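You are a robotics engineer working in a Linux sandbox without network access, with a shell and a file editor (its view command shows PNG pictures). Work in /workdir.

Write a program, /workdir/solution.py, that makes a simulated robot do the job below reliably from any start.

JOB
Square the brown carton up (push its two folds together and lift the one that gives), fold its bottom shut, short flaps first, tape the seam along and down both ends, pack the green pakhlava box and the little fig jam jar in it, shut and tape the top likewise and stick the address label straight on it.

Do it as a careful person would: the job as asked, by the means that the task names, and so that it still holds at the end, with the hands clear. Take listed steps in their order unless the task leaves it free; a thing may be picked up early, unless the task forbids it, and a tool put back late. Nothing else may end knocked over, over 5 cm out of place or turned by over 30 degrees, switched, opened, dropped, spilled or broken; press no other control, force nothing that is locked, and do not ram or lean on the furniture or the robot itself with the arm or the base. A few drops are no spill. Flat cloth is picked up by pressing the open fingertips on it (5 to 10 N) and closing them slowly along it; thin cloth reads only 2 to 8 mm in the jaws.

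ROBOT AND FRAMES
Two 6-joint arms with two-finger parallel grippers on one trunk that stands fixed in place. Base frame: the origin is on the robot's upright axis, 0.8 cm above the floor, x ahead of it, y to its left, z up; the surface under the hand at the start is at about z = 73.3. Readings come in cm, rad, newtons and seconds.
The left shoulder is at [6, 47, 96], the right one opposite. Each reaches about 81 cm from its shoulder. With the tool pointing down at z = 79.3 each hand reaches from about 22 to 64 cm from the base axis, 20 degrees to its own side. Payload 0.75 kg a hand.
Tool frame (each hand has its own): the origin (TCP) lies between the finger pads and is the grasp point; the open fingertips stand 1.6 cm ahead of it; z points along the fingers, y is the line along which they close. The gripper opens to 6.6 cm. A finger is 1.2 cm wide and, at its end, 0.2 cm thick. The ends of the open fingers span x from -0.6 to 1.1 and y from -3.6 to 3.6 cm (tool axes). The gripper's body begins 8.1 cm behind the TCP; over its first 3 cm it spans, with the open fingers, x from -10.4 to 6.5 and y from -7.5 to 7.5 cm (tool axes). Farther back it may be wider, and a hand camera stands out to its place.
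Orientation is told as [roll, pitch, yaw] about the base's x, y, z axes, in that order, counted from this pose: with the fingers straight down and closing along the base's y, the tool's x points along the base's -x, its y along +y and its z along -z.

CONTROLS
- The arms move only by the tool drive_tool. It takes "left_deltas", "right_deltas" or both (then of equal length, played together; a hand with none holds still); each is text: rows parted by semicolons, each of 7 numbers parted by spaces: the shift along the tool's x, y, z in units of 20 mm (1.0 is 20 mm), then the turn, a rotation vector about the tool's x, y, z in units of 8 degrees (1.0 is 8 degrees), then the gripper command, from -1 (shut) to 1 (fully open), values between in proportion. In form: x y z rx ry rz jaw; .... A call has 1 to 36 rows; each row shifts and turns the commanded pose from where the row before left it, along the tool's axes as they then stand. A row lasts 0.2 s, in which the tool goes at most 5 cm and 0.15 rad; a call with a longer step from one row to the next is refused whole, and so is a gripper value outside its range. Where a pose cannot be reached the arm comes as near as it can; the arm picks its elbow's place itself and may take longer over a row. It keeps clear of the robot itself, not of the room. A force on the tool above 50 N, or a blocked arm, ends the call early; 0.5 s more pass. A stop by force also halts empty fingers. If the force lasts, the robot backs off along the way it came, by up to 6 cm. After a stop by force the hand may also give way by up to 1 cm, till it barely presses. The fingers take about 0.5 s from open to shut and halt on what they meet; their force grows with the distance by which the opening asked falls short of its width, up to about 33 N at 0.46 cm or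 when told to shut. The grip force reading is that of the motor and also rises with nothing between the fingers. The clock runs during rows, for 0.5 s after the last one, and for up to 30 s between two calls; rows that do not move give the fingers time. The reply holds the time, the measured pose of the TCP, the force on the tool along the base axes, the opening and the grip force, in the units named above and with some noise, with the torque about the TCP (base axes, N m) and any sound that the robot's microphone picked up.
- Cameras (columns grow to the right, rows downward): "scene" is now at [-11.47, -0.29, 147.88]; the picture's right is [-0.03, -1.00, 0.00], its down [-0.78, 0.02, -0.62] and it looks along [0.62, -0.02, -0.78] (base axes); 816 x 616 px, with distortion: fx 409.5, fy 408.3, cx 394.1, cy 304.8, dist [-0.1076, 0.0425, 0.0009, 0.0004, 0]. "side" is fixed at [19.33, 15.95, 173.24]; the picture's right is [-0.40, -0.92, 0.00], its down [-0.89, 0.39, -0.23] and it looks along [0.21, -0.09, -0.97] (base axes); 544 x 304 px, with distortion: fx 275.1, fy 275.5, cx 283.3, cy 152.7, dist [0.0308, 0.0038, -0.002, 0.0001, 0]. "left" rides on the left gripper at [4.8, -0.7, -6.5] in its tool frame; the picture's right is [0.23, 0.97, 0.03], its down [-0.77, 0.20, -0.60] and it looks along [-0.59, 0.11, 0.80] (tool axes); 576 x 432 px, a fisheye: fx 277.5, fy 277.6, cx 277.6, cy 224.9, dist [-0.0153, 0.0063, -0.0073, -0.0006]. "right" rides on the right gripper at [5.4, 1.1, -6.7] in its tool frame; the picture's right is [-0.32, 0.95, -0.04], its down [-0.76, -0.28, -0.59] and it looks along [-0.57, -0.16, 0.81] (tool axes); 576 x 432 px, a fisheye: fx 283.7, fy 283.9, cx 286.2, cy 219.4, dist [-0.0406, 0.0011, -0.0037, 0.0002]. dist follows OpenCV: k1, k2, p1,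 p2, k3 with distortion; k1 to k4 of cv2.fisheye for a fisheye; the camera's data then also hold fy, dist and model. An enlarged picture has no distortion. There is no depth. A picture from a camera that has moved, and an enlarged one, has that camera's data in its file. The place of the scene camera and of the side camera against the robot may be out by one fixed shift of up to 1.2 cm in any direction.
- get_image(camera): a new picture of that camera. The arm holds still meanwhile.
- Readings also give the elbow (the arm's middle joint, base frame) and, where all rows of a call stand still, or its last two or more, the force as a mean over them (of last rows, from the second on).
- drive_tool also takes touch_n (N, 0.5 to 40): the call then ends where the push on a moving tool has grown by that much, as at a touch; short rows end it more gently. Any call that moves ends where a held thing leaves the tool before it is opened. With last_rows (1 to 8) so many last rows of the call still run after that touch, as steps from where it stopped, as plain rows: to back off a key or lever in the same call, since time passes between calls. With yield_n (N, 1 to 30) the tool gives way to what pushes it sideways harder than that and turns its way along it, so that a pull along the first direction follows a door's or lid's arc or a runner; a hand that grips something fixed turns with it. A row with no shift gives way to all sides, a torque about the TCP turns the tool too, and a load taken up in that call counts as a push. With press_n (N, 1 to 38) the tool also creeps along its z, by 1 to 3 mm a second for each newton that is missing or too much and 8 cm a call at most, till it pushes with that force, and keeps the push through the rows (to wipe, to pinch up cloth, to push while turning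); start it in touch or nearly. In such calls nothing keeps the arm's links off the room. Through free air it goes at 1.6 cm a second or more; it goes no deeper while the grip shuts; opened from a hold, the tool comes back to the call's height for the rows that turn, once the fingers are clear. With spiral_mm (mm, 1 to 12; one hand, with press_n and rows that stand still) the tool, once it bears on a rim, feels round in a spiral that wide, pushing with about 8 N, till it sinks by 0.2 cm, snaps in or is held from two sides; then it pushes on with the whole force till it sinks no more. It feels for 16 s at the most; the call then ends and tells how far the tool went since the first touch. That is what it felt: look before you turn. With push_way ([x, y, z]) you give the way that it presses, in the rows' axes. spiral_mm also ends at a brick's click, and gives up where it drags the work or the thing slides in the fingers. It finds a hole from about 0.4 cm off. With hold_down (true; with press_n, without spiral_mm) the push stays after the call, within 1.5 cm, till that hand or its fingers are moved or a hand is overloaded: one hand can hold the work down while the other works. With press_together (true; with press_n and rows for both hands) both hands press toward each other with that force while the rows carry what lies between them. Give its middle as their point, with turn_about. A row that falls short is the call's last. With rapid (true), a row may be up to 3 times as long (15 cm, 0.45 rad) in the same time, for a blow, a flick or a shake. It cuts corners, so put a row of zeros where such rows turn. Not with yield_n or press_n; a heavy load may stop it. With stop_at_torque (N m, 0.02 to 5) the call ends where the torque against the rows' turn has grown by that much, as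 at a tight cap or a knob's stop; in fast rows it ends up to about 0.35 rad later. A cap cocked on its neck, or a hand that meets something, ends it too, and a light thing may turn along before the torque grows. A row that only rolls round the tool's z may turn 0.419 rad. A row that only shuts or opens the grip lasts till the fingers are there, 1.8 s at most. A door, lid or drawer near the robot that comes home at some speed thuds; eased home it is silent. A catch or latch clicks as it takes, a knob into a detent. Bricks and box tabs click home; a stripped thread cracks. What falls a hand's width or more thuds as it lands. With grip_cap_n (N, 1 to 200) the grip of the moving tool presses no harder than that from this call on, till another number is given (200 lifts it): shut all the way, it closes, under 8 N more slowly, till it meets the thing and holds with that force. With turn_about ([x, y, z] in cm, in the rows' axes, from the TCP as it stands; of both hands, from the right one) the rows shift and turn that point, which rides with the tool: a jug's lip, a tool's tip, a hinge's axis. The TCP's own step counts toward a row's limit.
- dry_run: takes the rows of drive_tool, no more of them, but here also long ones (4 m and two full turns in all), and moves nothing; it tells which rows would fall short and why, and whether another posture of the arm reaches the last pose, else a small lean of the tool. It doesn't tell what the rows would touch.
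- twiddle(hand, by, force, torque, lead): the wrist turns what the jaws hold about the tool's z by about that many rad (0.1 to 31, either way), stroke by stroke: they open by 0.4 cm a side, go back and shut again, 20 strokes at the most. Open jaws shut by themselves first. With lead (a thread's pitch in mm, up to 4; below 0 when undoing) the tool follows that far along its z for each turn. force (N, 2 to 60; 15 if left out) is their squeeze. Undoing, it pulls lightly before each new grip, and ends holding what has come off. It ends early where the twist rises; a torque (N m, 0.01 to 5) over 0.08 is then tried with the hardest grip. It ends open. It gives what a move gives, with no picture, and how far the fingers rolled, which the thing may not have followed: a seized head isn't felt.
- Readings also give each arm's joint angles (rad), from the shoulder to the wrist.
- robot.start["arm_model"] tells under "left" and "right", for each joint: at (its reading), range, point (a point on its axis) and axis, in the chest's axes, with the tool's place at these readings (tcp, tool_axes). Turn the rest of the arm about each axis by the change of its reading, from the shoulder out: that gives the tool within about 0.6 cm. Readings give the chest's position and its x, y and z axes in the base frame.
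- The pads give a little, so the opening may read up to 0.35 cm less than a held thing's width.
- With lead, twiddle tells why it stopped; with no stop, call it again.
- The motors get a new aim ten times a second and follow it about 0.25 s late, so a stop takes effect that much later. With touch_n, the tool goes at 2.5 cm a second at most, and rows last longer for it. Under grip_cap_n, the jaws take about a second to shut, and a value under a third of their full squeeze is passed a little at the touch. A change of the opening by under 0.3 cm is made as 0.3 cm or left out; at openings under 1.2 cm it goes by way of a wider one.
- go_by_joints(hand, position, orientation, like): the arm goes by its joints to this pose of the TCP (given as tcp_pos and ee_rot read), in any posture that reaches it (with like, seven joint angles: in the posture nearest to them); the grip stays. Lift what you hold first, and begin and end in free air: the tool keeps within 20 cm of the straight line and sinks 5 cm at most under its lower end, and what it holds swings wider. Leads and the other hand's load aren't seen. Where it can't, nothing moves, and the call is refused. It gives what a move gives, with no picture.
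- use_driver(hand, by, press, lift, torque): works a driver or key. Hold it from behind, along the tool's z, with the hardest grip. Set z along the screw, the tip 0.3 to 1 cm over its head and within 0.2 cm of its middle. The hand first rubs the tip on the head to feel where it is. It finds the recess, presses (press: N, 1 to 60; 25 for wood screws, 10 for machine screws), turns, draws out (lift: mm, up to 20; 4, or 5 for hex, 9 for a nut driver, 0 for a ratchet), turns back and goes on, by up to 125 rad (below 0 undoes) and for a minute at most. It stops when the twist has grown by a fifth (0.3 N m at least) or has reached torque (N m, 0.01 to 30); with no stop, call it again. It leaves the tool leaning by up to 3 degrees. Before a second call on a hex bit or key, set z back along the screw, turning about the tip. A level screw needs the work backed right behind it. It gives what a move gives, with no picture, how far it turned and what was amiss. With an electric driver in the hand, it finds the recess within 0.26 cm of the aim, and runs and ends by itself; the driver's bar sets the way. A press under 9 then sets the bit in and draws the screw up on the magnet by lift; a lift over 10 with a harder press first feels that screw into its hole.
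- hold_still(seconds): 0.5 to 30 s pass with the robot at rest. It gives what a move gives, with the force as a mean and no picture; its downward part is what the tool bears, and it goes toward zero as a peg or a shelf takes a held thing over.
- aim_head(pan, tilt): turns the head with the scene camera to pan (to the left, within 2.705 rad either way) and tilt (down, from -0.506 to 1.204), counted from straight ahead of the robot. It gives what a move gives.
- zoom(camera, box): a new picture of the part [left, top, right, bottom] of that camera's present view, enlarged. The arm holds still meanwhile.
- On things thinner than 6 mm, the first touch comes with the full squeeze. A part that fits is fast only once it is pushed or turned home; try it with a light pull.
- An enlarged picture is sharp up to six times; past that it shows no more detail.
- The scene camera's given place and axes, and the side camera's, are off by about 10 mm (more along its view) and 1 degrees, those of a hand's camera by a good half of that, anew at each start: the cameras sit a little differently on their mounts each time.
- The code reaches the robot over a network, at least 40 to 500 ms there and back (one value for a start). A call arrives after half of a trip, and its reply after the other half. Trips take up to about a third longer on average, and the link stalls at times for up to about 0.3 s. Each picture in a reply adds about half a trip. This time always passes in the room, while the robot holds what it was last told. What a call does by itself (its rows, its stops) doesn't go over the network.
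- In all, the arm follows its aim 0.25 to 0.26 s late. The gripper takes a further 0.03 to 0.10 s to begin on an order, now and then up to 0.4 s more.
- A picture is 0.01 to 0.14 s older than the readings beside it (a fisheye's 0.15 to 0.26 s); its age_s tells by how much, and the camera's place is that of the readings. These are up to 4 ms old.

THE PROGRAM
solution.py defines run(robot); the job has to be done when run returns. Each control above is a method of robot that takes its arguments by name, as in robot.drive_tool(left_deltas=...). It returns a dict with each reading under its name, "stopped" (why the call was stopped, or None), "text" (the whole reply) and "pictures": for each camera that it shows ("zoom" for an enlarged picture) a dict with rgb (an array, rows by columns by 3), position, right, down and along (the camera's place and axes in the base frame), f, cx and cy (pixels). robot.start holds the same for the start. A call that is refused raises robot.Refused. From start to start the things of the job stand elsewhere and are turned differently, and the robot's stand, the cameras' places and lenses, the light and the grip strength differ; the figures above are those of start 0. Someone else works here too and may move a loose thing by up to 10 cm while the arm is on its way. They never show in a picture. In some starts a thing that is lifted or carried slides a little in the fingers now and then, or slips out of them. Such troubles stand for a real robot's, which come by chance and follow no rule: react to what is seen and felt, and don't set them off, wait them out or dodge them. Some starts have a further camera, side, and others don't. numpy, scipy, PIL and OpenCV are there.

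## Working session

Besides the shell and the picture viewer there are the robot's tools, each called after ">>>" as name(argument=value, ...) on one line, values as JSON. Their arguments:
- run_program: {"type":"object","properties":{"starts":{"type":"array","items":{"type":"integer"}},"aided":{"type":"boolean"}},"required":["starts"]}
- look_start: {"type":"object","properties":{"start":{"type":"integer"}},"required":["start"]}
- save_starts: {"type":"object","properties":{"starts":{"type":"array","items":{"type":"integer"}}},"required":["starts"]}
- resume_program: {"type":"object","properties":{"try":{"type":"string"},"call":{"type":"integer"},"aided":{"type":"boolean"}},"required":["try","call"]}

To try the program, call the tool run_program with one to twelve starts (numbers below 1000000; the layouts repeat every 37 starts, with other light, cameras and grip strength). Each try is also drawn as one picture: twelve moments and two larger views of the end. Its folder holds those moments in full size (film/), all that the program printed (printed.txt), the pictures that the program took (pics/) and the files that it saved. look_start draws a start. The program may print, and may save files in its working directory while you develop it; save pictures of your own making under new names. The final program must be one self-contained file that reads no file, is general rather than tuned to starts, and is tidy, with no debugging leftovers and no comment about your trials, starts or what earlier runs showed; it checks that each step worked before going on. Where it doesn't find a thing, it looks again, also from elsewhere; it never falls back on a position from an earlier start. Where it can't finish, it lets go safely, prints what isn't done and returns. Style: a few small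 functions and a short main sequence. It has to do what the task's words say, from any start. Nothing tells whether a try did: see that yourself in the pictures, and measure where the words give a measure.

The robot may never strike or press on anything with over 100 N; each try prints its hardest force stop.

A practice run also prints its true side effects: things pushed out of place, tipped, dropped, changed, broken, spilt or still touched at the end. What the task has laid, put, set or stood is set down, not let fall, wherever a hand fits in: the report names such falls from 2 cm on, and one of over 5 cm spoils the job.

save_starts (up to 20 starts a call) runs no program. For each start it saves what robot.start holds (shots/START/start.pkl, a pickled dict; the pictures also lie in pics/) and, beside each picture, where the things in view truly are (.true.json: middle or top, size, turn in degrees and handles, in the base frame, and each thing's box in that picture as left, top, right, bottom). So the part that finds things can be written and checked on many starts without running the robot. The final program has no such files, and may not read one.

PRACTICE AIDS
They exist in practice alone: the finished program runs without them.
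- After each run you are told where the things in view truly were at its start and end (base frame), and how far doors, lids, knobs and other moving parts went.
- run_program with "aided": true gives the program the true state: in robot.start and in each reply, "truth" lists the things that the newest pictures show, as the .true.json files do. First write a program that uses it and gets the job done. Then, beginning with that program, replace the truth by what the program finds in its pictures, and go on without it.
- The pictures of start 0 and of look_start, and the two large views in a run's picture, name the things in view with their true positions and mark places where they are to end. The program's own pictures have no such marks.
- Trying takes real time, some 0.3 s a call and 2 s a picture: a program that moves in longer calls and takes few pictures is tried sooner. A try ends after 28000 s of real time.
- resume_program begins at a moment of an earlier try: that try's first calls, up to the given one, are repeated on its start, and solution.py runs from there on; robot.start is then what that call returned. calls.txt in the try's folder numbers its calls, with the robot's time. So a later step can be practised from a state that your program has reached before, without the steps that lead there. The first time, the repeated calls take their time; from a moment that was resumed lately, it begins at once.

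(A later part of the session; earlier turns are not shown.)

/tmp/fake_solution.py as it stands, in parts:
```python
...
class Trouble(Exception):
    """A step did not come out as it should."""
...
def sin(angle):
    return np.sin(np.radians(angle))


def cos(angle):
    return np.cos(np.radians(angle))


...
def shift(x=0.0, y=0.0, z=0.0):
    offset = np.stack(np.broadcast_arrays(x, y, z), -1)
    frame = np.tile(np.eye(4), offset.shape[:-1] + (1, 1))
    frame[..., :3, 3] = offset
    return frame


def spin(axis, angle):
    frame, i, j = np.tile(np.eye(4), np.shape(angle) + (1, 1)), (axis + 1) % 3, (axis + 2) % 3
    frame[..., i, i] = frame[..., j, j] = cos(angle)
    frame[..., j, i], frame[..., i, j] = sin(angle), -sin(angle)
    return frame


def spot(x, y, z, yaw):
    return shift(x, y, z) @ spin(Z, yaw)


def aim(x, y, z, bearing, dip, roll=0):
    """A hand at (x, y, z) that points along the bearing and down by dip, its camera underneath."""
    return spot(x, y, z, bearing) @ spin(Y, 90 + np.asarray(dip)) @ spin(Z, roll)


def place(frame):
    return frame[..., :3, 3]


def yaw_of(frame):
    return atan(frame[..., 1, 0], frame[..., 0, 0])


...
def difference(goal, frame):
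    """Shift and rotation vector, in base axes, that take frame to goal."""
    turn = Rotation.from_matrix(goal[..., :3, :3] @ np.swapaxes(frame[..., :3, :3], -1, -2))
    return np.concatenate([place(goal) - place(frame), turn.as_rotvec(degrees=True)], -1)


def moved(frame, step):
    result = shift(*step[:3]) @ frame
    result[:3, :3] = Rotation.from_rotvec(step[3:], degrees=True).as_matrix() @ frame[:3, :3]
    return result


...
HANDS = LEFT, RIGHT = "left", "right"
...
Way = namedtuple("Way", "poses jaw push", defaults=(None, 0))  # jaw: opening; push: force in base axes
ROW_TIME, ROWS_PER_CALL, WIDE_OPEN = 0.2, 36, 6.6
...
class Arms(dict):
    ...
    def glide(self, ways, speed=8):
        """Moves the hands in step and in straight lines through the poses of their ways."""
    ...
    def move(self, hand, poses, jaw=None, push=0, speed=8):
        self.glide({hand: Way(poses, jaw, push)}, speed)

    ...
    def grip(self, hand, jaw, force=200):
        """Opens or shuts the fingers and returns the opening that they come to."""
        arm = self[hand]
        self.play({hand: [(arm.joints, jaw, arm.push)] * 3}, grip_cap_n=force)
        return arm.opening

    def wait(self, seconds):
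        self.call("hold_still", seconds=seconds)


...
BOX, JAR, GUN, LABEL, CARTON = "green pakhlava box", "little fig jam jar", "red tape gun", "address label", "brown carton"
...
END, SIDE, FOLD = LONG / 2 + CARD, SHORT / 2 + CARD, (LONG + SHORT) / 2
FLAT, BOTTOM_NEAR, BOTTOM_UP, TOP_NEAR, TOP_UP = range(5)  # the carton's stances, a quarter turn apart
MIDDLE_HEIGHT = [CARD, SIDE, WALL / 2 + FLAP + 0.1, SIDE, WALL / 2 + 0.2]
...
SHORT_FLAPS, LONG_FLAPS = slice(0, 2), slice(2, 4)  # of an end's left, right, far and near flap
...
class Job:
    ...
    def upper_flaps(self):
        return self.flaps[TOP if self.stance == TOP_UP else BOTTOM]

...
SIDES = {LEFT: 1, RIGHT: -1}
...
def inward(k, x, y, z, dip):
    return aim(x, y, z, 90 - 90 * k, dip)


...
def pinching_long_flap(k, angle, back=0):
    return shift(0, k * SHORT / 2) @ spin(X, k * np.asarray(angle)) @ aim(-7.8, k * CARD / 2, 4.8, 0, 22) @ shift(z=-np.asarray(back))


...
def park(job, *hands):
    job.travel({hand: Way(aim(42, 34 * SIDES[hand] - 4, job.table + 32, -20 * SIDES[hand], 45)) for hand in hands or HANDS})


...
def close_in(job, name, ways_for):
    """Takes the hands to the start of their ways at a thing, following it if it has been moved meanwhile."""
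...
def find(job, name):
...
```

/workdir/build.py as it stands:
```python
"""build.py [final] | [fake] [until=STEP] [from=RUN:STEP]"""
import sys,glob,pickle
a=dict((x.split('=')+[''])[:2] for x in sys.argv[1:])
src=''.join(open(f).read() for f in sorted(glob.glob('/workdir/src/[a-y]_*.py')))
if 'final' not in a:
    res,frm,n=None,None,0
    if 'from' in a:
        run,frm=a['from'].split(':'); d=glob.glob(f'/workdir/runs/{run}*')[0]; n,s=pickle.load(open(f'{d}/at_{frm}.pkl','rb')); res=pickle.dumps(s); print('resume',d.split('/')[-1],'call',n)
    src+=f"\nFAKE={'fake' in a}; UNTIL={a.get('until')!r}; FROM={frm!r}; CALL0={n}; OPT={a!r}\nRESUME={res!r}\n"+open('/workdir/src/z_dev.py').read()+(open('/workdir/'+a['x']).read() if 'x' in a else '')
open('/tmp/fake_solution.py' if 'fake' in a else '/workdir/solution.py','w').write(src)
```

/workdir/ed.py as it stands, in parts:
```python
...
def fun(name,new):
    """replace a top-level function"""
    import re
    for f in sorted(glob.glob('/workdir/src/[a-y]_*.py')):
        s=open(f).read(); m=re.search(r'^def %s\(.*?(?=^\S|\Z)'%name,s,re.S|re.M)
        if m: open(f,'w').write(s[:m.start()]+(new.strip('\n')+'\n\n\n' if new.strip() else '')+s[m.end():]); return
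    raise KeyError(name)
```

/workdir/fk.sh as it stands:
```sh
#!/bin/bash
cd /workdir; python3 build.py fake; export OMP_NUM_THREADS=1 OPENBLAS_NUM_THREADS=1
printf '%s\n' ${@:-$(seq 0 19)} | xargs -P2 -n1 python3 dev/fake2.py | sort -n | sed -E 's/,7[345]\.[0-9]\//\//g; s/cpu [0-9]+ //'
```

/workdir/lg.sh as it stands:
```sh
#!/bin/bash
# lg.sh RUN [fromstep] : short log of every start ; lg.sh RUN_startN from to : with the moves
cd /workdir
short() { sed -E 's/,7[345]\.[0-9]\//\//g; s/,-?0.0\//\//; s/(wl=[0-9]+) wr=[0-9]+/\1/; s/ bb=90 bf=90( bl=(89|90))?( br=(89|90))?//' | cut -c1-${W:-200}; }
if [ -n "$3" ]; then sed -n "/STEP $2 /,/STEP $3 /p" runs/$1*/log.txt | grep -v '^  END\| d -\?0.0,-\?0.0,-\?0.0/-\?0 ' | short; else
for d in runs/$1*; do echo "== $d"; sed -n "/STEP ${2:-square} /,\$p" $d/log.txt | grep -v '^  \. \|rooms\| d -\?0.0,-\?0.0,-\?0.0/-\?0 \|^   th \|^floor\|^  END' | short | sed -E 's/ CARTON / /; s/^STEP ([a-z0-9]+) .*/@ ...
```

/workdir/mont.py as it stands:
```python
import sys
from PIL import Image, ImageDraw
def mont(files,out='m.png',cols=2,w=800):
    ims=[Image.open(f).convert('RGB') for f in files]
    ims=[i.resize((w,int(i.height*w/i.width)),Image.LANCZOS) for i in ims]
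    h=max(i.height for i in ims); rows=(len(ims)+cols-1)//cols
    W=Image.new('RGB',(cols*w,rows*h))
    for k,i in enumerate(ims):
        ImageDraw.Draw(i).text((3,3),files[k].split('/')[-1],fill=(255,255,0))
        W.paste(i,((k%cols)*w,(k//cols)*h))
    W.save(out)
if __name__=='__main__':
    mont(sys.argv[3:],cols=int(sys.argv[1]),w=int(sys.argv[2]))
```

```bash
cd /workdir && cat ed.py && cat dev/fake2.py && time ./fk.sh | cut -c1-230
```

```text
"""helper: from ed import sub; sub(file, old, new)"""
import glob
def sub(old,new,f=None):
    fs=[x for x in (glob.glob('/workdir/src/*.py') if f is None else [f]) if old in open(x).read()]
    assert len(fs)==1 and open(fs[0]).read().count(old)==1,(fs,old[:70])
    s=open(fs[0]).read(); open(fs[0],'w').write(s.replace(old,new))
def fun(name,new):
    """replace a top-level function"""
    import re
    for f in sorted(glob.glob('/workdir/src/[a-y]_*.py')):
        s=open(f).read(); m=re.search(r'^def %s\(.*?(?=^\S|\Z)'%name,s,re.S|re.M)
        if m: open(f,'w').write(s[:m.start()]+(new.strip('\n')+'\n\n\n' if new.strip() else '')+s[m.end():]); return
    raise KeyError(name)
"""python3 dev/fake2.py START...: kinematic stand-in for /tmp/fake_solution.py"""
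import sys,os,pickle,json,runpy,time,numpy as np
from scipy.spatial.transform import Rotation as Rot
GUNS=json.load(open('/workdir/dev/guns.json'))
class Fake:
    class Refused(Exception): pass
    def __init__(s,n,M):
        s.M=M; s.start=pickle.load(open(f'/workdir/shots/{n}/start.pkl','rb')); T={}
        for c in('left','right','side','scene'): T.update({x['name']:x for x in json.load(open(f'/workdir/shots/{n}/pics/000_{c}.true.json'))['things']})
        g=GUNS[str(n)]; T['red tape gun']=dict(name='red tape gun',centre=g[:2]+[77],yaw=g[2],tilt=0,size=[30.7,12.5,5.8])
        s.truth=list(T.values()); s.r={**s.start,'text':'rip snap'}; s.A={h:M['Arm'](h,s.start) for h in('left','right')}
    def put(s,h):
        M=s.M;a=s.A[h]
        s.r.update({h+'_tcp_pos':list(a.sent[:3,3]),h+'_ee_rot':list(Rot.from_matrix((a.sent@M['spin'](1,180))[:3,:3]).as_euler('xyz')),h+'_joint angles':list(np.insert(np.radians(a.joints)*M['JOINT_SIGNS'][h],2,0))})
    def drive_tool(s,left_deltas=None,right_deltas=None,grip_cap_n=None):
        M=s.M
        for h,d in(('left',left_deltas),('right',right_deltas)):
            if not d: continue
            b=s.arms[h]; a=s.A[h]; a.sent=b.pose@M['shift'](z=-1.6); a.joints=b.joints; s.put(h); rows=d.split(';')
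            if max(np.linalg.norm(np.array(r.split(),float)[3:6])*8 for r in rows[-1:])>8.45: M['log']('CLIPPED ROW')
            s.r[h+'_gripper_width']=max(b.jaw,{8:5.5,20:5.4}.get(grip_cap_n,2.2 if h=='right' else 0))
        s.r['clock']+=.2*len(rows)+.8
        return dict(s.r)
    def hold_still(s,seconds): s.r['clock']+=seconds; return dict(s.r)
    def get_image(s,camera): return s.zoom(camera,0)
    def zoom(s,camera,box): return {'pictures':{'zoom':s.start['pictures'][camera],**s.start['pictures']},'truth':s.truth}
    def __getattr__(s,n): return lambda **k:dict(s.r)
for n in sys.argv[1:]:
    d=f'/tmp/fake/{n}'; os.makedirs(d,exist_ok=True); os.chdir(d); M={}; exec(compile(open('/tmp/fake_solution.py').read(),'sol','exec'),M)
    f=Fake(n,M); J=M['Job']; init=J.__init__; worst={}
    def hook(job,robot):
        init(job,robot); f.arms=job.arms; play=job.arms.play
        def spy(tracks,**k):
            for h,t in tracks.items():
                q=np.array([x[0] for x in t]); B=job.arms[h].balls(q,t[-1][1])
                for nm,bl in [(x[:5],job.blocks(x)) for x in job.things]+[('body',[M['PLATFORM'],*M['BODY']]),('limit',job.limits)]:
                    c=M['clearance'](B,bl).min() if bl and bl[0].size is not None else 9
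                    st=M['_N'][2]
                    if c<.3 and (nm,st) not in(('green','box'),('littl','jar'),('addre','label'),('red t','btape'),('red t','room'),('red t','ttape')): worst[st,h[0],nm]=min(round(c,1),worst.get((st,h[0],nm),9))
                m=np.minimum(q-M['LOWEST'],M['HIGHEST']-q).min(0)
                if m.min()<.5: worst[M['_N'][2],h[0],'q%d'%m.argmin()]=0
            play(tracks,**k)
        job.arms.play=spy
    J.__init__=hook; t=time.time(); M['run'](f)
    print(n,'cpu %.0f'%(time.time()-t),' | '.join(l.strip()[:260] for l in open('log.txt') if l.startswith(('FAILED','DONE','  work','CLIP'))),' '.join('%s.%s.%s=%g'%(*k,v) for k,v in worst.items()))
0 work 40.0,-10.0/-56 pack 34.4,-1.7/-56 | DONE 301 t=637 room.r.q5=0
1 work 40.0,-18.0/-59 pack 32.8,-6.0/-59 | DONE 295 t=611 t1.l.littl=0.2 t1.r.q4=0
2 work 40.0,-10.0/-56 pack 34.4,-1.7/-56 | DONE 301 t=640 room.r.q5=0 btape.r.q5=0 ttape.r.q5=0
3 work 40.0,-12.0/-56 pack 34.4,-3.7/-56 | DONE 299 t=623 
4 work 41.5,-12.0/-59 pack 35.3,-1.7/-59 | DONE 291 t=616 box.l.littl=-0.1 jar.l.addre=-0.1
5 work 40.0,-12.0/-56 pack 34.4,-3.7/-56 | DONE 294 t=611 jar.l.q3=0
6 work 43.0,-12.0/-59 pack 36.8,-1.7/-59 | DONE 291 t=616 
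7 work 38.5,-12.0/-59 pack 33.3,-3.4/-59 | DONE 297 t=621 btape.r.q3=0
8 work 40.0,-8.0/-53 pack 35.2,-1.6/-53 | DONE 298 t=622 
9 work 38.5,-12.0/-59 pack 33.3,-3.4/-59 | DONE 296 t=605 btape.r.q3=0
10 work 40.0,-12.0/-56 pack 34.4,-3.7/-56 | DONE 299 t=628 box.l.littl=-0.3
11 work 40.0,-12.0/-59 pack 33.8,-1.7/-59 | DONE 294 t=597 square.l.q1=0 btape.r.q3=0 box.l.littl=-0.2 label.l.q3=0
12 work 40.0,-10.0/-56 pack 34.4,-1.7/-56 | DONE 296 t=606 jar.l.q3=0
13 work 43.0,-12.0/-56 pack 36.3,-2.1/-56 | DONE 286 t=585 t1.l.littl=0.1 bshort.r.q2=0 bnear.l.q5=0 btape.r.q5=0 ttape.r.q5=0
14 work 40.0,-14.0/-59 pack 33.8,-3.7/-59 | CLIPPED ROW | DONE 284 t=607 bfar.l.q5=0 bnear.l.q5=0
15 work 41.5,-12.0/-59 pack 35.3,-1.7/-59 | DONE 298 t=625 jar.l.q3=0
16 work 37.0,-12.0/-53 pack 32.2,-5.6/-53 | DONE 297 t=618 square.l.q1=0
17 work 40.0,-10.0/-56 pack 34.4,-1.7/-56 | DONE 294 t=599 label.l.body=0.1
18 work 40.0,-12.0/-59 pack 34.8,-3.4/-59 | DONE 291 t=614 
19 work 40.0,-10.0/-56 pack 34.4,-1.7/-56 | DONE 296 t=605 room.r.q5=0 btape.r.q5=0 jar.l.q3=0 ttape.r.q5=0 label.l.body=-0.2
real	1m25.971s
user	2m42.149s
sys	0m7.009s
```

```bash
cd /workdir && ./lg.sh 066_start0 bfar blong | cut -c1-130; ./lg.sh 068_start6 bfar bnear | cut -c1-130
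```

```text
STEP bfar 103 t=202
  . 105 travel:354 l e=-0.0,0.0,0.0 r0 F=1,-2,4 w5.1 r e=0.1,-0.0,-0.1 r1 F=12,7,2 w6.6
  . 107 crease_long_flap:807 r e=-0.0,0.3,0.4 r0 F=1,1,6 w6.6
  . 108 crease_long_flap:808 l e=0.1,0.1,0.1 r0 F=-4,6,2 w5.1
  . 109 grip:370 l e=0.1,-0.0,0.0 r0 F=-4,8,0 w0.2
  . 110 crease_long_flap:810 l e=0.2,0.2,0.2 r2 F=1,-0,3 w0.2
  . 111 crease_long_flap:812 r e=0.1,-0.1,-0.2 r0 F=1,1,-5 w6.6
  . 112 crease_long_flap:813 l e=-0.0,-0.1,0.4 r2 F=-2,6,4 w0.2
  . 113 crease_long_flap:814
  . 114 crease_long_flap:815 l e=-0.0,-0.0,-0.1 r0 F=4,-7,-3 w2.0
STEP bnear 114 t=233
  115 CARTON 39.6,-8.9/-55 d 0.0,0.1/1 z12.7 tilt 90 bb=38 bl=85 br=86 tb=0 tf=0 wl=89
  . 116 travel:354 l e=0.1,-0.1,0.1 r0 F=-2,-2,-5 w5.0
  . 118 crease_long_flap:808 l e=0.0,0.0,0.0 r0 F=-4,7,2 w5.0
  . 119 grip:370 l e=0.0,-0.0,0.0 r0 F=-3,7,2 w0.2
  . 120 crease_long_flap:810 l e=0.1,-0.1,0.4 r2 F=-1,-1,6 w0.2
  . 121 crease_long_flap:813 l e=0.1,-0.0,0.2 r1 F=-1,0,5 w0.2
  . 122 crease_long_flap:814
  . 123 crease_long_flap:815 l e=0.1,0.1,-0.2 r0 F=5,-8,-4 w2.0
STEP blong 123 t=255
STEP bfar 91 t=163
  . 93 travel:354 l e=-0.0,-0.2,0.1 r0 F=-0,-2,4 w5.1 r e=-0.0,0.0,-0.2 r0 F=14,7,3 w6.6
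      94 0.0,0.0/0 bl=67 br=66 wl=87
  . 96 crease_long_flap:787 r e=0.1,0.1,0.3 r0 F=0,0,5 w6.6
      97 -0.1,-0.0/0 bl=67 br=102 wl=87
  . 98 crease_long_flap:788 l e=-0.0,-0.1,0.2 r0 F=-6,7,1 w5.1
      99 -0.1,-0.0/0 bl=67 br=102 wl=87
  . 100 grip:370 l e=0.0,-0.2,0.1 r0 F=-5,6,1 w0.2
      101 -0.2,0.1/0 bl=67 br=102 wl=87
  . 102 crease_long_flap:790 l e=0.9,0.4,1.2 r6 F=2,5,8 w0.7
      103 -0.1,-0.0/2 bb=14 bl=68 br=103 wl=87
  . 104 crease_long_flap:792 r e=0.0,-0.0,-0.3 r0 F=-3,-1,-3 w6.6
      105 -0.1,-0.5/2 bb=14 bl=68 br=103 tf=5 wl=87
  . 106 crease_long_flap:793 l e=0.2,-0.6,3.8 r12 F=-4,10,22 w2.4
      107 0.3,-2.6/4 dz-0.5 tilt -3 bb=15 bl=70 br=103 tf=19 tr=2 wl=87
  . 108 crease_long_flap:794
      109 0.4,-2.6/4 dz-0.5 tilt -2 bb=18 bl=72 br=103 tf=19 tr=3 wl=87
  . 110 crease_long_flap:795 l e=0.1,0.1,-0.2 r0 F=4,-8,-4 w2.1
      111 -5.2,-0.9/18 dz-0.1 tilt -4 bb=6 bl=67 br=69 tf=8 wl=89
STEP bnear 111 t=192
```

```bash
cd /workdir && cat > /tmp/e.py <<'EOF'
from ed import *
fun('at_end_wall','''
def at_end_wall(k, yaw, turned, gap=0):
    """Shut fingertips on an end wall; only a nearly level hand touches it with its pads."""
    return aim(-k * (END + gap), 0, 0, 90 - 90 * k - np.clip(yaw + 77, -17, 17), 11, k * (45 - turned))
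''')
fun('on_short_flaps','''
def on_short_flaps(y):
    """The way of the open right hand down to where it has a finger on each short flap."""
    return shift([-0.5, -5.8, -5.8], y, [11.5, 4.8, -1]) @ spin(X, 11) @ aim(0, 0, 0, 180, 67, 90) @ shift(y=-3.6)
''')
fun('tumble','''
def tumble(job, quarters=1):
    """Lifts the carton by its end walls, turns it over by a quarter, or not at all, and sets it down on the work spot."""
    def clamp(frames, turned, gap, force):
        return {hand: Way(frames @ shift(0, -k * skew * sin(turned), -k * skew * cos(turned)) @ at_end_wall(k, yaw_of(frames), turned, gap),
                          0, k * force * frames[..., :3, X]) for hand, k in SIDES.items()}

    arms = job.arms
    skew, offset = (0.6, 0) if job.stance == BOTTOM_NEAR else (0, 2.45)  # a skew grip keeps an open tube square
    before, after = (place(shift(z=MIDDLE_HEIGHT[stance]) @ spin(X, -90 * stance) @ shift(z=offset))
                     for stance in (job.stance, job.stance + quarters))
    parts = np.linspace(0, 1, 7)
    turned = 90 * quarters * parts
    close_in(job, CARTON, lambda carton: clamp(carton @ shift(*before) @ shift(z=[5, 5, 5]), turned[::3], 3, 0))
    start, goal = job.carton @ shift(*before), job.work_spot @ shift(z=after[Z] - 1)
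    arms.glide(clamp(start, 0, 2, 0), speed=10)
    arms.glide(clamp(start @ shift(z=[0, 0]), 0, np.array([0.3, 0]), np.array([[0], [10]])), speed=4)
    swing = np.array([moved(start, part * difference(goal, start)) for part in parts])
    place(swing)[:, Z] = job.table + before[Z] * cos(turned) + after[Z] * sin(turned) + 2
    arms.glide(clamp(swing, turned, 0, 10), speed=5)
    arms.glide(clamp(goal, turned[-1], 0, 10), speed=4)
    arms.glide(clamp(goal @ shift(z=[0.3, 6]), turned[-1], np.array([2, 3]), 0), speed=7)
    job.carton, job.stance = job.work_spot @ shift(0, -after[Y]), job.stance + quarters
    find(job, CARTON)
''')
fun('crease_long_flap','''
def crease_long_flap(job, k):
    """The left hand turns a long flap in by its edge; for the first, the right hand holds the short flaps down."""
    def to_flap(_):
        ways = {LEFT: Way(job.rim @ pinching_long_flap(k, [rest, rest, 35, 75], [6, 0, 0, 0]), 5)}
        return {RIGHT: Way(job.rim @ on_short_flaps(np.interp(rest, [-15, 0], [0, 1.2])), WIDE_OPEN), **ways} if k > 0 else ways

    def let_go(angle):
        arms.move(LEFT, rim @ pinching_long_flap(k, angle, [0, 0, 0, 7]), [0, 2, 2, 2])

    arms, index = job.arms, 2 if k > 0 else 3
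    rest = job.upper_flaps[index]
    ways, rim = close_in(job, CARTON, to_flap), job.rim
    if k > 0:
        arms.glide({RIGHT: ways[RIGHT]}, speed=7)
    arms.move(LEFT, ways[LEFT].poses[:2])
    arms.grip(LEFT, 0)
    arms.move(LEFT, rim @ pinching_long_flap(k, np.linspace(rest, 35, 6)), speed=4)
    jammed = norm(difference(arms[LEFT].pose, arms[LEFT].at)[3:]) > 4
    if jammed:
        let_go(rest)
    if k > 0:
        arms.move(RIGHT, ways[RIGHT].poses[1::-1])
    if jammed:
        raise Trouble("a long flap jammed on the short ones")
    arms.move(LEFT, rim @ pinching_long_flap(k, [45, 55, 65, 75]), speed=4)
    arms.wait(4)
    arms.move(LEFT, rim @ pinching_long_flap(k, 60))
    let_go(45)
    job.upper_flaps[index], job.upper_flaps[SHORT_FLAPS] = 40, 88
''')
fun('slide_to','''
def slide_to(job, goal):
    """Pushes the carton along its length with the open fingers of one hand, which also turn it as wanted."""
    distance = place(inv(job.carton) @ goal)[X]
    if abs(distance) > 1.5:
        hand, other = HANDS if distance > 0 else HANDS[::-1]
        k = SIDES[hand]
        poses = inward(k, -k * (END + np.array([3.4, 1.9, 0.4, 3.4])), 0, [14, 7, 7, 14], 46)
        park(job, other)
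        close_in(job, CARTON, lambda carton: {hand: Way(carton @ poses, WIDE_OPEN)})
        end = goal @ shift(y=place(inv(goal) @ job.carton)[Y])
        job.arms.move(hand, np.array([job.carton, job.carton, end, end]) @ poses, speed=6)
        job.carton = end
''')
EOF
PYTHONPATH=. python3 /tmp/e.py && ./fk.sh 0 6 9 && python3 build.py
```

```text
0 work 40.0,-10.0/-56 pack 34.4,-1.7/-56 | DONE 307 t=644 room.r.q5=0
6 work 43.0,-12.0/-59 pack 36.8,-1.7/-59 | DONE 297 t=624 
9 work 38.5,-12.0/-59 pack 33.3,-3.4/-59 | DONE 302 t=613 btape.r.q3=0
```

>>> run_program(starts=[0,6,9], aided=true)

```text
start 0: the program ran to its end; ended at 750 s after 310 calls; force stops 0; side effects: none; picture: runs/069_start0/film.png
truly, at the start (base frame, cm): brown carton middle [44.0, -7.0, 73.4], turned -80.0 degrees; green pakhlava box middle [37.1, 32.1, 75.0], turned 0.0 degrees; brown carton inside top [39.6, -7.8, 81.1], turned -80.0 degrees; little fig jam jar middle [39.6, 20.7, 75.6], turned -108.0 degrees; address label middle [54.5, 27.6, 80.8], turned -91.0 degrees; label feeder middle [57.1, 27.6, 77.0], turned -91.0 degrees; brown carton left bottom flap middle [35.0, -5.0, 74.1], turned to 0.0 degrees (shut 90.0, open 0.0); brown carton front bottom flap middle [35.2, -8.6, 73.4], turned to 0.0 degrees (shut 90.0, open 0.0); brown carton left wall middle [43.4, -3.6, 74.1], turned to 2.0 degrees (shut 90.0, open 0.0); brown carton back bottom flap middle [37.8, -23.3, 74.3], turned to 0.0 degrees (shut 90.0, open 0.0); brown carton back wall middle [46.6, -21.8, 74.3], turned to 178.0 degrees (shut 90.0, open 0.0); brown carton left top flap middle [51.8, -2.1, 74.1], turned to 0.0 degrees (shut 90.0, open 0.0); brown carton front top flap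 middle [52.7, -5.5, 73.4], turned to 0.0 degrees (shut 90.0, open 0.0); brown carton back top flap middle [55.3, -20.3, 74.3], turned to 0.0 degrees (shut 90.0, open 0.0); red tape gun middle [48.4, -41.6, 76.1], turned 11.0 degrees
truly, at the end (base frame, cm): brown carton middle [41.8, 0.0, 78.5], turned -51.0 degrees; green pakhlava box middle [33.8, -3.0, 75.7], turned -51.0 degrees; brown carton inside top [35.8, -4.9, 74.0], turned -51.0 degrees; little fig jam jar middle [40.2, -10.5, 76.3], turned -126.0 degrees; address label middle [39.1, -3.2, 83.8], turned -138.0 degrees; red tape gun middle [48.4, -41.7, 76.1], turned 11.0 degrees; label feeder middle [57.1, 27.6, 77.0], turned -91.0 degrees; brown carton right top flap middle [40.5, -10.6, 83.2], turned to 90.0 degrees (shut 90.0, open 0.0); brown carton right wall middle [42.9, -13.6, 78.5], turned to 89.9 degrees (shut 90.0, open 0.0); brown carton left top flap middle [31.2, 0.8, 83.2], turned to 90.0 degrees (shut 90.0, open 0.0); brown carton back top flap middle [32.8, -7.3, 83.5], turned to 90.3 degrees (shut 90.0, open 0.0); brown carton front top flap middle [38.8, -2.4, 83.5], turned to 90.3 degrees (shut 90.0, open 0.0); brown carton left wall middle [28.8, 3.8, 78.5], turned to 89.9 degrees (shut 90.0, open 0.0); brown carton back wall middle [29.9, -9.7, 78.5], turned to 90.1 degrees (shut 90.0, open 0.0)
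truly, parts that move: brown carton left bottom flap turns from 90 (shut) to 0 (open) degrees: 0 at the start, 0 to 116.5 on the way, 89.7 at the end; brown carton front bottom flap turns from 90 (shut) to 0 (open) degrees: 0 at the start, 0 to 90.3 on the way, 90 at the end; brown carton left wall turns from 90 (shut) to 0 (open) degrees: 2 at the start, 2 to 135 on the way, 89.9 at the end; brown carton back bottom flap turns from 90 (shut) to 0 (open) degrees: 0 at the start, -0.8 to 90.3 on the way, 90 at the end; brown carton back wall turns from 90 (shut) to 0 (open) degrees: 178 at the start, 45 to 178 on the way, 90.1 at the end; brown carton left top flap turns from 90 (shut) to 0 (open) degrees: 0 at the start, 0 to 116 on the way, 90 at the end; brown carton front top flap turns from 90 (shut) to 0 (open) degrees: 0 at the start, -41.8 to 90.3 on the way, 90.3 at the end; brown carton back top flap turns from 90 (shut) to 0 (open) degrees: 0 at the start, -31.5 to 90.3 on the way, 90.3 at the end

start 6: the program ran to its end; ended at 64 s after 46 calls; force stops 0; side effects: none; picture: runs/069_start6/film.png
truly, at the start (base frame, cm): brown carton middle [49.3, -5.6, 73.4], turned -79.0 degrees; green pakhlava box middle [35.5, 30.1, 74.9], turned 38.0 degrees; brown carton inside top [44.9, -6.4, 81.1], turned -79.0 degrees; little fig jam jar middle [38.2, 18.6, 75.6], turned -108.0 degrees; address label middle [54.5, 25.2, 80.8], turned -97.0 degrees; brown carton left bottom flap middle [40.3, -3.8, 74.1], turned to 0.0 degrees (shut 90.0, open 0.0); brown carton front bottom flap middle [40.6, -7.3, 73.4], turned to 0.0 degrees (shut 90.0, open 0.0); label feeder middle [57.1, 24.9, 77.0], turned -97.0 degrees; brown carton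 back bottom flap middle [43.5, -22.0, 74.3], turned to 0.0 degrees (shut 90.0, open 0.0); brown carton left wall middle [48.7, -2.1, 74.1], turned to 2.0 degrees (shut 90.0, open 0.0); brown carton back wall middle [52.2, -20.3, 74.3], turned to 178.0 degrees (shut 90.0, open 0.0); brown carton left top flap middle [57.0, -0.5, 74.1], turned to 0.0 degrees (shut 90.0, open 0.0); brown carton front top flap middle [58.0, -3.9, 73.4], turned to 0.0 degrees (shut 90.0, open 0.0)
truly, at the end (base frame, cm): brown carton middle [49.3, -5.6, 73.4], turned -79.0 degrees; green pakhlava box middle [35.5, 30.1, 74.9], turned 38.0 degrees; brown carton inside top [44.9, -6.4, 81.1], turned -79.0 degrees; little fig jam jar middle [38.2, 18.6, 75.6], turned -108.0 degrees; address label middle [54.5, 25.2, 80.8], turned -97.0 degrees; red tape gun middle [60.9, -48.1, 76.1], turned 15.0 degrees; brown carton right wall middle [52.9, -23.8, 73.7], turned to 2.0 degrees (shut 90.0, open 0.0); brown carton right top flap middle [61.2, -22.1, 73.7], turned to -0.0 degrees (shut 90.0, open 0.0); brown carton right bottom flap middle [44.5, -25.4, 73.7], turned to -0.0 degrees (shut 90.0, open 0.0); brown carton back wall middle [52.2, -20.3, 74.3], turned to 178.0 degrees (shut 90.0, open 0.0); brown carton back top flap middle [60.9, -18.6, 74.3], turned to 0.0 degrees (shut 90.0, open 0.0); brown carton back bottom flap middle [43.5, -22.0, 74.3], turned to 0.0 degrees (shut 90.0, open 0.0); label feeder middle [57.1, 24.9, 77.0], turned -97.0 degrees
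truly, parts that move: brown carton left bottom flap turns from 90 (shut) to 0 (open) degrees: 0 at the start, 0 to 0 on the way, 0 at the end; brown carton front bottom flap turns from 90 (shut) to 0 (open) degrees: 0 at the start, 0 to 0 on the way, 0 at the end; brown carton back bottom flap turns from 90 (shut) to 0 (open) degrees: 0 at the start, 0 to 0 on the way, 0 at the end; brown carton left wall turns from 90 (shut) to 0 (open) degrees: 2 at the start, 2 to 2 on the way, 2 at the end; brown carton back wall turns from 90 (shut) to 0 (open) degrees: 178 at the start, 178 to 178 on the way, 178 at the end; brown carton left top flap turns from 90 (shut) to 0 (open) degrees: 0 at the start, 0 to 0 on the way, 0 at the end; brown carton front top flap turns from 90 (shut) to 0 (open) degrees: 0 at the start, 0 to 0 on the way, 0 at the end; brown carton back top flap turns from 90 (shut) to 0 (open) degrees: 0 at the start, 0 to 0 on the way, 0 at the end

start 9: the program ran to its end; ended at 635 s after 304 calls; force stops 0; side effects: none; picture: runs/069_start9/film.png
truly, at the start (base frame, cm): brown carton middle [42.7, -6.4, 73.5], turned -105.0 degrees; green pakhlava box middle [35.9, 32.4, 75.0], turned 25.0 degrees; brown carton inside top [38.4, -5.2, 81.2], turned -105.0 degrees; little fig jam jar middle [33.4, 21.2, 75.8], turned -84.0 degrees; address label middle [49.7, 30.7, 80.8], turned -91.0 degrees; label feeder middle [52.3, 30.7, 77.1], turned -91.0 degrees; brown carton left bottom flap middle [35.4, -0.8, 74.1], turned to 0.0 degrees (shut 90.0, open 0.0); brown carton front bottom flap middle [34.1, -4.1, 73.5], turned to 0.0 degrees (shut 90.0, open 0.0); brown carton back bottom flap middle [30.3, -18.6,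 74.4], turned to 0.0 degrees (shut 90.0, open 0.0); brown carton left wall middle [43.6, -3.0, 74.1], turned to 2.0 degrees (shut 90.0, open 0.0); brown carton back wall middle [38.8, -20.8, 74.4], turned to 178.0 degrees (shut 90.0, open 0.0); brown carton left top flap middle [51.8, -5.2, 74.1], turned to 0.0 degrees (shut 90.0, open 0.0); brown carton front top flap middle [51.3, -8.7, 73.5], turned to 0.0 degrees (shut 90.0, open 0.0); brown carton back top flap middle [47.4, -23.1, 74.4], turned to 0.0 degrees (shut 90.0, open 0.0)
truly, at the end (base frame, cm): brown carton middle [42.0, -3.1, 78.6], turned -56.0 degrees; green pakhlava box middle [33.4, -3.8, 75.7], turned -55.0 degrees; brown carton inside top [35.6, -7.3, 74.1], turned -56.0 degrees; little fig jam jar middle [39.8, -13.7, 76.5], turned -27.0 degrees; address label middle [39.2, -5.4, 83.8], turned -149.0 degrees; label feeder middle [52.3, 30.7, 77.1], turned -91.0 degrees; red tape gun middle [47.1, -44.5, 76.2], turned -20.0 degrees; brown carton right top flap middle [39.7, -13.5, 83.2], turned to 90.0 degrees (shut 90.0, open 0.0); brown carton right wall middle [41.8, -16.7, 78.6], turned to 89.9 degrees (shut 90.0, open 0.0); brown carton back top flap middle [32.4, -9.5, 83.6], turned to 90.2 degrees (shut 90.0, open 0.0); brown carton left top flap middle [31.6, -1.2, 83.2], turned to 90.0 degrees (shut 90.0, open 0.0); brown carton back wall middle [29.2, -11.6, 78.6], turned to 90.1 degrees (shut 90.0, open 0.0); brown carton front top flap middle [38.9, -5.2, 83.6], turned to 90.3 degrees (shut 90.0, open 0.0); brown carton left wall middle [29.4, 2.0, 78.6], turned to 89.9 degrees (shut 90.0, open 0.0)
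truly, parts that move: brown carton left bottom flap turns from 90 (shut) to 0 (open) degrees: 0 at the start, 0 to 116 on the way, 89.7 at the end; brown carton front bottom flap turns from 90 (shut) to 0 (open) degrees: 0 at the start, -0.7 to 90.3 on the way, 90 at the end; brown carton back bottom flap turns from 90 (shut) to 0 (open) degrees: 0 at the start, 0 to 90.3 on the way, 90 at the end; brown carton left wall turns from 90 (shut) to 0 (open) degrees: 2 at the start, 2 to 135 on the way, 89.9 at the end; brown carton back wall turns from 90 (shut) to 0 (open) degrees: 178 at the start, 45 to 178 on the way, 90.1 at the end; brown carton left top flap turns from 90 (shut) to 0 (open) degrees: 0 at the start, 0 to 114.9 on the way, 90 at the end; brown carton front top flap turns from 90 (shut) to 0 (open) degrees: 0 at the start, -35.8 to 90.3 on the way, 90.3 at the end; brown carton back top flap turns from 90 (shut) to 0 (open) degrees: 0 at the start, -38.9 to 90.3 on the way, 90.2 at the end
```

```bash
cd /workdir; cp -r src /workdir/src_069; W=400 ./lg.sh 069 square | cut -c1-260; ./lg.sh 069_start6 square t1
```

```text
== runs/069_start0

square; 60 44.2,-11.8/-78 d -0.4,-0.6/2 dz0.3 tilt 1 wl=89; 63 43.9,-6.8/-79 d -5.0,0.7/-1 wl=135; 67 44.8,-12.0/-79 d 5.2,-0.1/-0 wl=91;
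t1; 76 39.8,-9.4/-53 d -0.6,0.1/3 wl=83;
bshort; 90 39.4,-9.0/-54 d -0.5,-0.1/-1 bl=69 br=68 wl=89;
bfar;
bnear; 103 39.5,-9.2/-53 d 0.2,-0.0/1 bb=38 bl=85 br=86 wl=89;
blong; 113 39.6,-9.0/-52 d -0.1,0.2/1 bb=37 bf=39 bl=87 br=87 wl=88; 125 39.4,-9.1/-53 d -0.0,-0.1/-1 bb=49 bf=51 bl=87 br=87 wl=90;
btape; NO TRUTH red tape gun; 131 red tape gun 48.1,-52.9/12 0; 135 39.6,-9.0/-53 d 0.0,0.1/0 wl=89; gun: roller off 0.1,0.3,0.4 grip -2.8,-1.6,1.1; 153 39.9,-8.8/-51 d 0.0,0.4/2 wl=89;
t2; 163 42.1,-8.3/-56 d -0.2,0.2/0 wl=89;
t3; 172 40.1,-9.6/-55 d -0.3,0.3/1 wl=89;
slide;
spread; 178 34.7,-2.0/-56 d 0.4,-0.2/0 wl=89;
park;
box; 189 green pakhlava box 37.1,32.1/0 0; 191 green pakhlava box 37.1,32.1/0 0; 195 34.3,-2.2/-59 d -0.1,-0.4/-3 tb=-15 tf=-21 wl=89;
jar; 201 little fig jam jar 39.6,20.7/-108 0; 203 little fig jam jar 39.6,20.7/-108 0;
back;
tshort; 218 39.1,-9.8/-56 d -0.6,-0.3/0 tb=-15 tf=-21 wl=89; 231 38.8,-9.3/-56 d -0.6,0.0/0 tb=-15 tf=-21 tl=68 tr=69 wl=89;
tfar;
tnear; 244 38.6,-9.7/-55 d 0.2,-0.4/1 tb=-15 tf=39 tl=85 tr=85 wl=89;
tlong; 254 38.7,-9.6/-54 d -0.0,0.1/1 tb=39 tf=38 tl=85 tr=85 wl=89; 266 38.4,-9.6/-53 d -0.2,-0.3/1 tb=51 tf=51 tl=87 tr=87 wl=89;
ttape; NO TRUTH red tape gun; 272 red tape gun 48.2,-53.1/13 0; 276 38.5,-9.7/-53 d 0.1,0.0/0 tb=90 tf=90 tl=90 tr=90 wl=89; gun: roller off 0.2,0.4,0.6 grip -2.7,-1.8,1.3; 292 38.6,-9.6/-51 d -0.1,0.2/2 tb=90 tf=90 tl=90 tr=90 wl=89;
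label; 293 address label 54.5,27.6,80.8/-91 0; 295 address label 54.5,27.6,80.8/-91 0; label in hand 41.2,-7.9,87.5/-141 [41.7, -8.0, 85.8] -143.0 25;
end;DONE 309 t=749;
== runs/069_start6

== runs/069_start9

square; 60 42.4,-9.3/-106 d 0.6,0.4/-1 wl=89; 63 44.0,-4.4/-106 d -5.2,0.2/-0 wl=135; 67 42.4,-9.2/-106 d 5.1,-0.1/-0 wl=91;
t1; 76 38.1,-12.2/-59 d -0.0,-0.4/-0 wl=96;
bshort; 90 38.2,-12.5/-59 d 0.3,-0.1/-0 bl=68 br=66 wl=88;
bfar;
bnear; 103 38.0,-13.2/-59 d 0.5,-0.5/-0 bb=38 bl=84 br=87 wl=88;
blong; 113 38.1,-13.2/-60 d 0.1,0.1/-1 bb=37 bf=38 bl=86 br=86 wl=89; 125 37.8,-13.3/-59 d -0.1,-0.3/1 bb=50 bf=48 bl=87 br=86 wl=90;
btape; 128 red tape gun 46.8,-49.0/-20 0; 130 red tape gun 46.8,-49.0/-20 0; 134 37.7,-13.5/-59 d 0.1,-0.2/-0 wl=90; gun: roller off 0.3,4.2,-0.1 grip -3.4,-2.1,0.7; 151 39.1,-14.2/-55 d 1.3,0.9/4 wl=90;
t2; 160 40.8,-11.3/-62 d 0.6,-0.1/-3 wl=90;
t3; 169 38.6,-12.2/-62 d 0.2,-0.0/-3 wl=90;
slide;
spread; 175 34.1,-3.9/-60 d 0.8,0.5/-1 wl=90;
park;
box; 186 green pakhlava box 35.9,32.4/25 0; 188 green pakhlava box 35.9,32.4/25 0; 192 34.2,-3.6/-62 d -0.2,0.2/-2 tb=-19 tf=-17 wl=90;
jar; 198 little fig jam jar 33.4,21.2/-84 0; 200 little fig jam jar 33.4,21.2/-84 0; 204 34.2,-3.7/-62 d 0.1,-0.0/-0 tb=-19 tf=-17 wl=90;
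back;
tshort; 215 38.7,-11.9/-61 d 0.0,-0.4/-2 tb=-19 tf=-17 wl=90; 228 38.7,-12.3/-61 d 0.3,-0.2/-0 tb=-19 tf=-17 tl=68 tr=66 wl=90;
tfar;
tnear; 241 38.3,-12.6/-61 d 0.1,-0.5/-0 tb=-19 tf=37 tl=85 tr=85 wl=90;
tlong; 251 38.6,-12.7/-61 d 0.2,0.2/-0 tb=38 tf=36 tl=85 tr=85 wl=90; 263 38.1,-12.7/-60 d -0.3,-0.3/1 tb=50 tf=50 tl=87 tr=87 wl=89;
ttape; 266 red tape gun 46.8,-50.3/-20 0; 268 red tape gun 46.8,-50.3/-20 0; gun: roller off 0.8,2.7,-0.1 grip -3.6,-2.4,0.7; 286 38.4,-12.7/-59 d 0.1,0.2/1 tb=90 tf=90 tl=90 tr=90 wl=89;
label; 287 address label 49.7,30.7,80.8/-91 0; 289 address label 49.7,30.7,80.8/-91 0; label in hand 41.1,-11.1,87.5/-149 [41.7, -11.0, 86.0] -153.0 24;
end;DONE 303 t=635;
```

View /workdir/runs/069_start0/film.png

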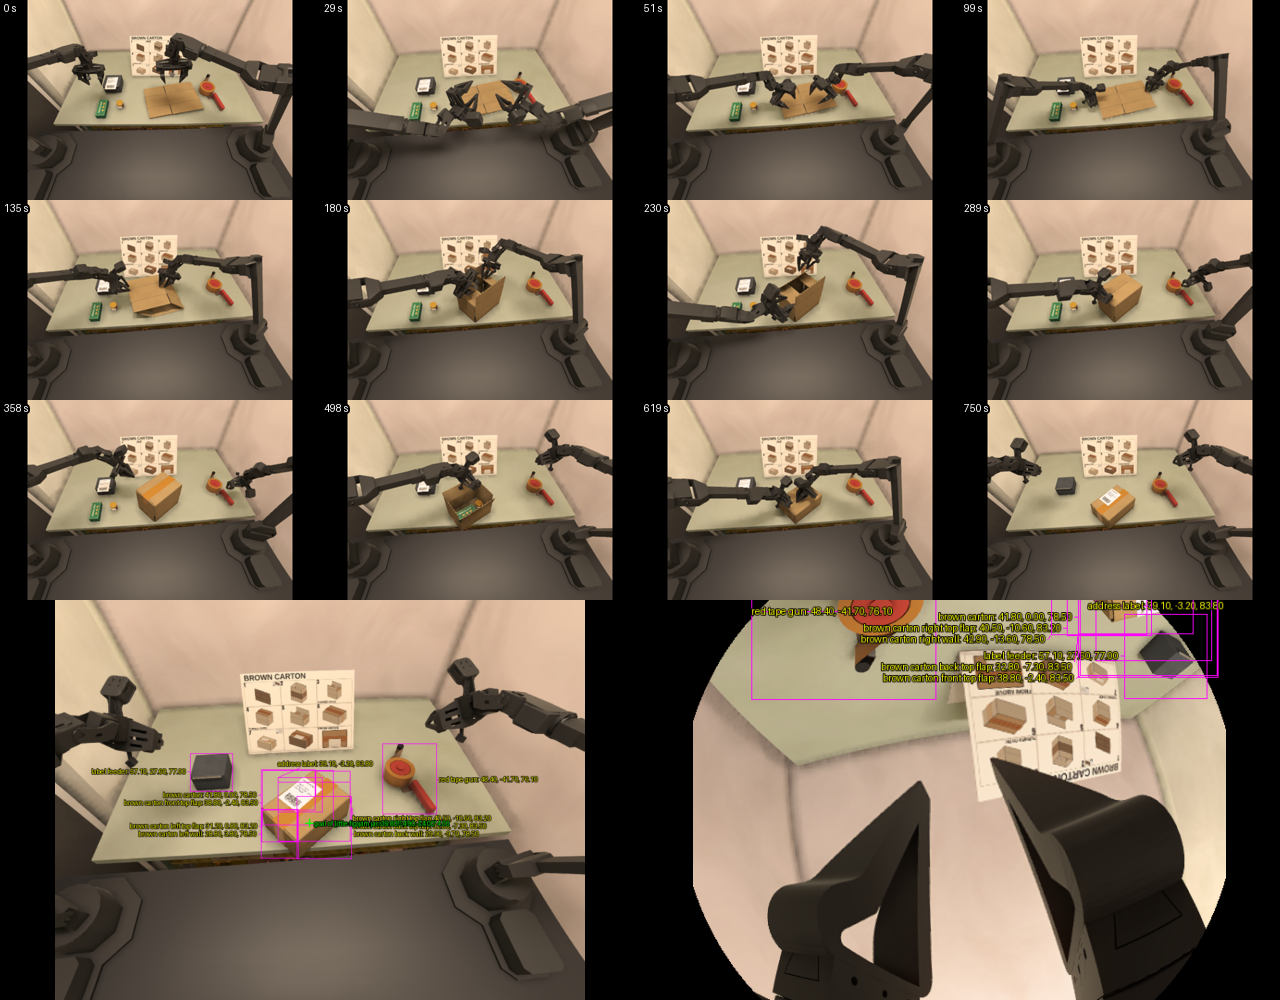

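```bash
cd /workdir && grep -v '^  \. ' runs/069_start6/log.txt | cut -c1-250; grep CAL runs/06[2-9]*/log.txt | cut -c1-200; python3 mont.py 2 600 runs/069_start0/v153.jpg runs/069_start0/v310.jpg runs/069_start9/v151.jpg runs/069_start9/v304.jpg
```

```text
STEP survey 0 t=0
CAL 30 0.5,2.2,8.3 cam -0.29,-0.62,-1.40,1.40,1.34,0.24 0.97,-0.04,0.01,-0.19,3.62,4.60 1.14,0.04,0.12,0.24,-0.18,3.45
  36 green pakhlava box 35.5,30.1,73.2/38 0
  37 little fig jam jar 38.2,18.6,73.2/-108 0
  38 address label 54.5,25.2,80.8/-97 0
  39 red tape gun 60.3,-45.5,73.2/17 0
STEP spots 39 t=50
  rooms choose_spots 3390 0.3,2.8,3.2,3.6,4.0,3.1,1.7,4.7,20.3,3.8,3.0,2.8
  work 43.0,-12.0,73.2/-59 pack 36.8,-1.7,73.2/-59
STEP room 39 t=50
  40 red tape gun 60.3,-45.5,73.2/17 0
  42 red tape gun 60.3,-45.5,73.2/17 0
FAILED room Trouble('the move was cut short: stopped in row 5 (right hand): the held thing left the tool; the commanded pose is now the measured one') [('make_room', 856), ('take_gun', 833), ('rise', 676), ('glide', 324), ('play', 302), ('call', 1033
  END  [('green pakhla', [35.5, 30.1, 74.9], 38.0, 0), ('little fig j', [38.2, 18.6, 75.6], -108.0, 0), ('address labe', [54.5, 25.2, 80.8], -97.0, 0)]
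runs/062_start0/log.txt:CAL 27 0.5,1.4,6.6 cam 0.97,-0.81,-1.62,-0.02,0.90,-0.08 -1.19,-0.04,-0.27,1.28,-2.42,-0.15 0.60,0.14,-0.08,-2.03,0.69,-0.74
runs/062_start6/log.txt:CAL 30 0.6,1.8,8.0 cam -0.40,-0.55,-1.38,1.19,1.25,0.38 0.99,-0.01,-0.01,-0.21,3.72,4.69 0.95,0.03,0.15,0.20,-0.20,3.05
runs/062_start9/log.txt:CAL 31 0.7,1.5,10.0 cam -0.12,-0.91,-0.26,-0.38,0.10,0.90 -1.03,0.24,-0.06,4.81,1.77,1.84 1.48,0.34,0.09,-1.00,-2.78,-0.65
runs/063_start0/log.txt:CAL 28 0.5,1.4,7.9 cam 0.85,-0.73,-1.46,0.05,0.84,-0.19 -1.02,-0.04,-0.25,1.38,-2.29,0.31 0.68,0.05,-0.11,-2.06,0.53,-0.27
runs/063_start6/log.txt:CAL 30 0.5,1.7,8.3 cam -0.23,-0.61,-1.47,1.25,1.39,0.39 0.99,0.03,0.02,-0.13,3.73,4.51 1.15,0.03,0.08,0.25,-0.26,3.47
runs/063_start9/log.txt:CAL 30 0.5,1.5,9.9 cam -0.16,-0.91,-0.26,-0.29,0.06,0.84 -1.03,0.22,-0.02,4.84,1.72,1.89 1.48,0.27,0.10,-0.92,-2.69,-0.41
runs/067_start0/log.txt:CAL 27 0.5,1.2,6.6 cam 0.88,-0.85,-1.57,0.04,0.87,-0.03 -1.09,-0.02,-0.23,1.36,-2.34,-0.23 0.72,0.06,-0.08,-1.88,0.50,-0.54
runs/067_start6/log.txt:CAL 30 0.5,1.9,7.9 cam -0.37,-0.58,-1.41,1.23,1.30,0.36 0.96,0.02,0.00,-0.30,3.70,4.97 1.04,0.03,0.15,0.22,-0.21,3.13
runs/067_start9/log.txt:CAL 31 0.6,1.8,10.1 cam -0.11,-0.81,-0.48,-0.44,0.01,0.81 -1.09,0.21,-0.04,4.77,1.73,2.04 1.49,0.30,0.14,-1.03,-2.63,-0.29
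runs/069_start0/log.txt:CAL 28 0.5,1.5,7.8 cam 0.88,-0.80,-1.62,0.11,0.78,-0.15 -1.09,-0.04,-0.23,1.32,-2.33,0.26 0.72,0.11,-0.14,-2.00,0.61,-0.29
runs/069_start6/log.txt:CAL 30 0.5,2.2,8.3 cam -0.29,-0.62,-1.40,1.40,1.34,0.24 0.97,-0.04,0.01,-0.19,3.62,4.60 1.14,0.04,0.12,0.24,-0.18,3.45
runs/069_start9/log.txt:CAL 31 0.7,1.7,10.0 cam -0.13,-0.74,-0.43,-0.52,0.04,0.83 -1.11,0.21,-0.03,4.73,1.83,1.60 1.49,0.26,0.16,-1.06,-2.62,-0.41
```

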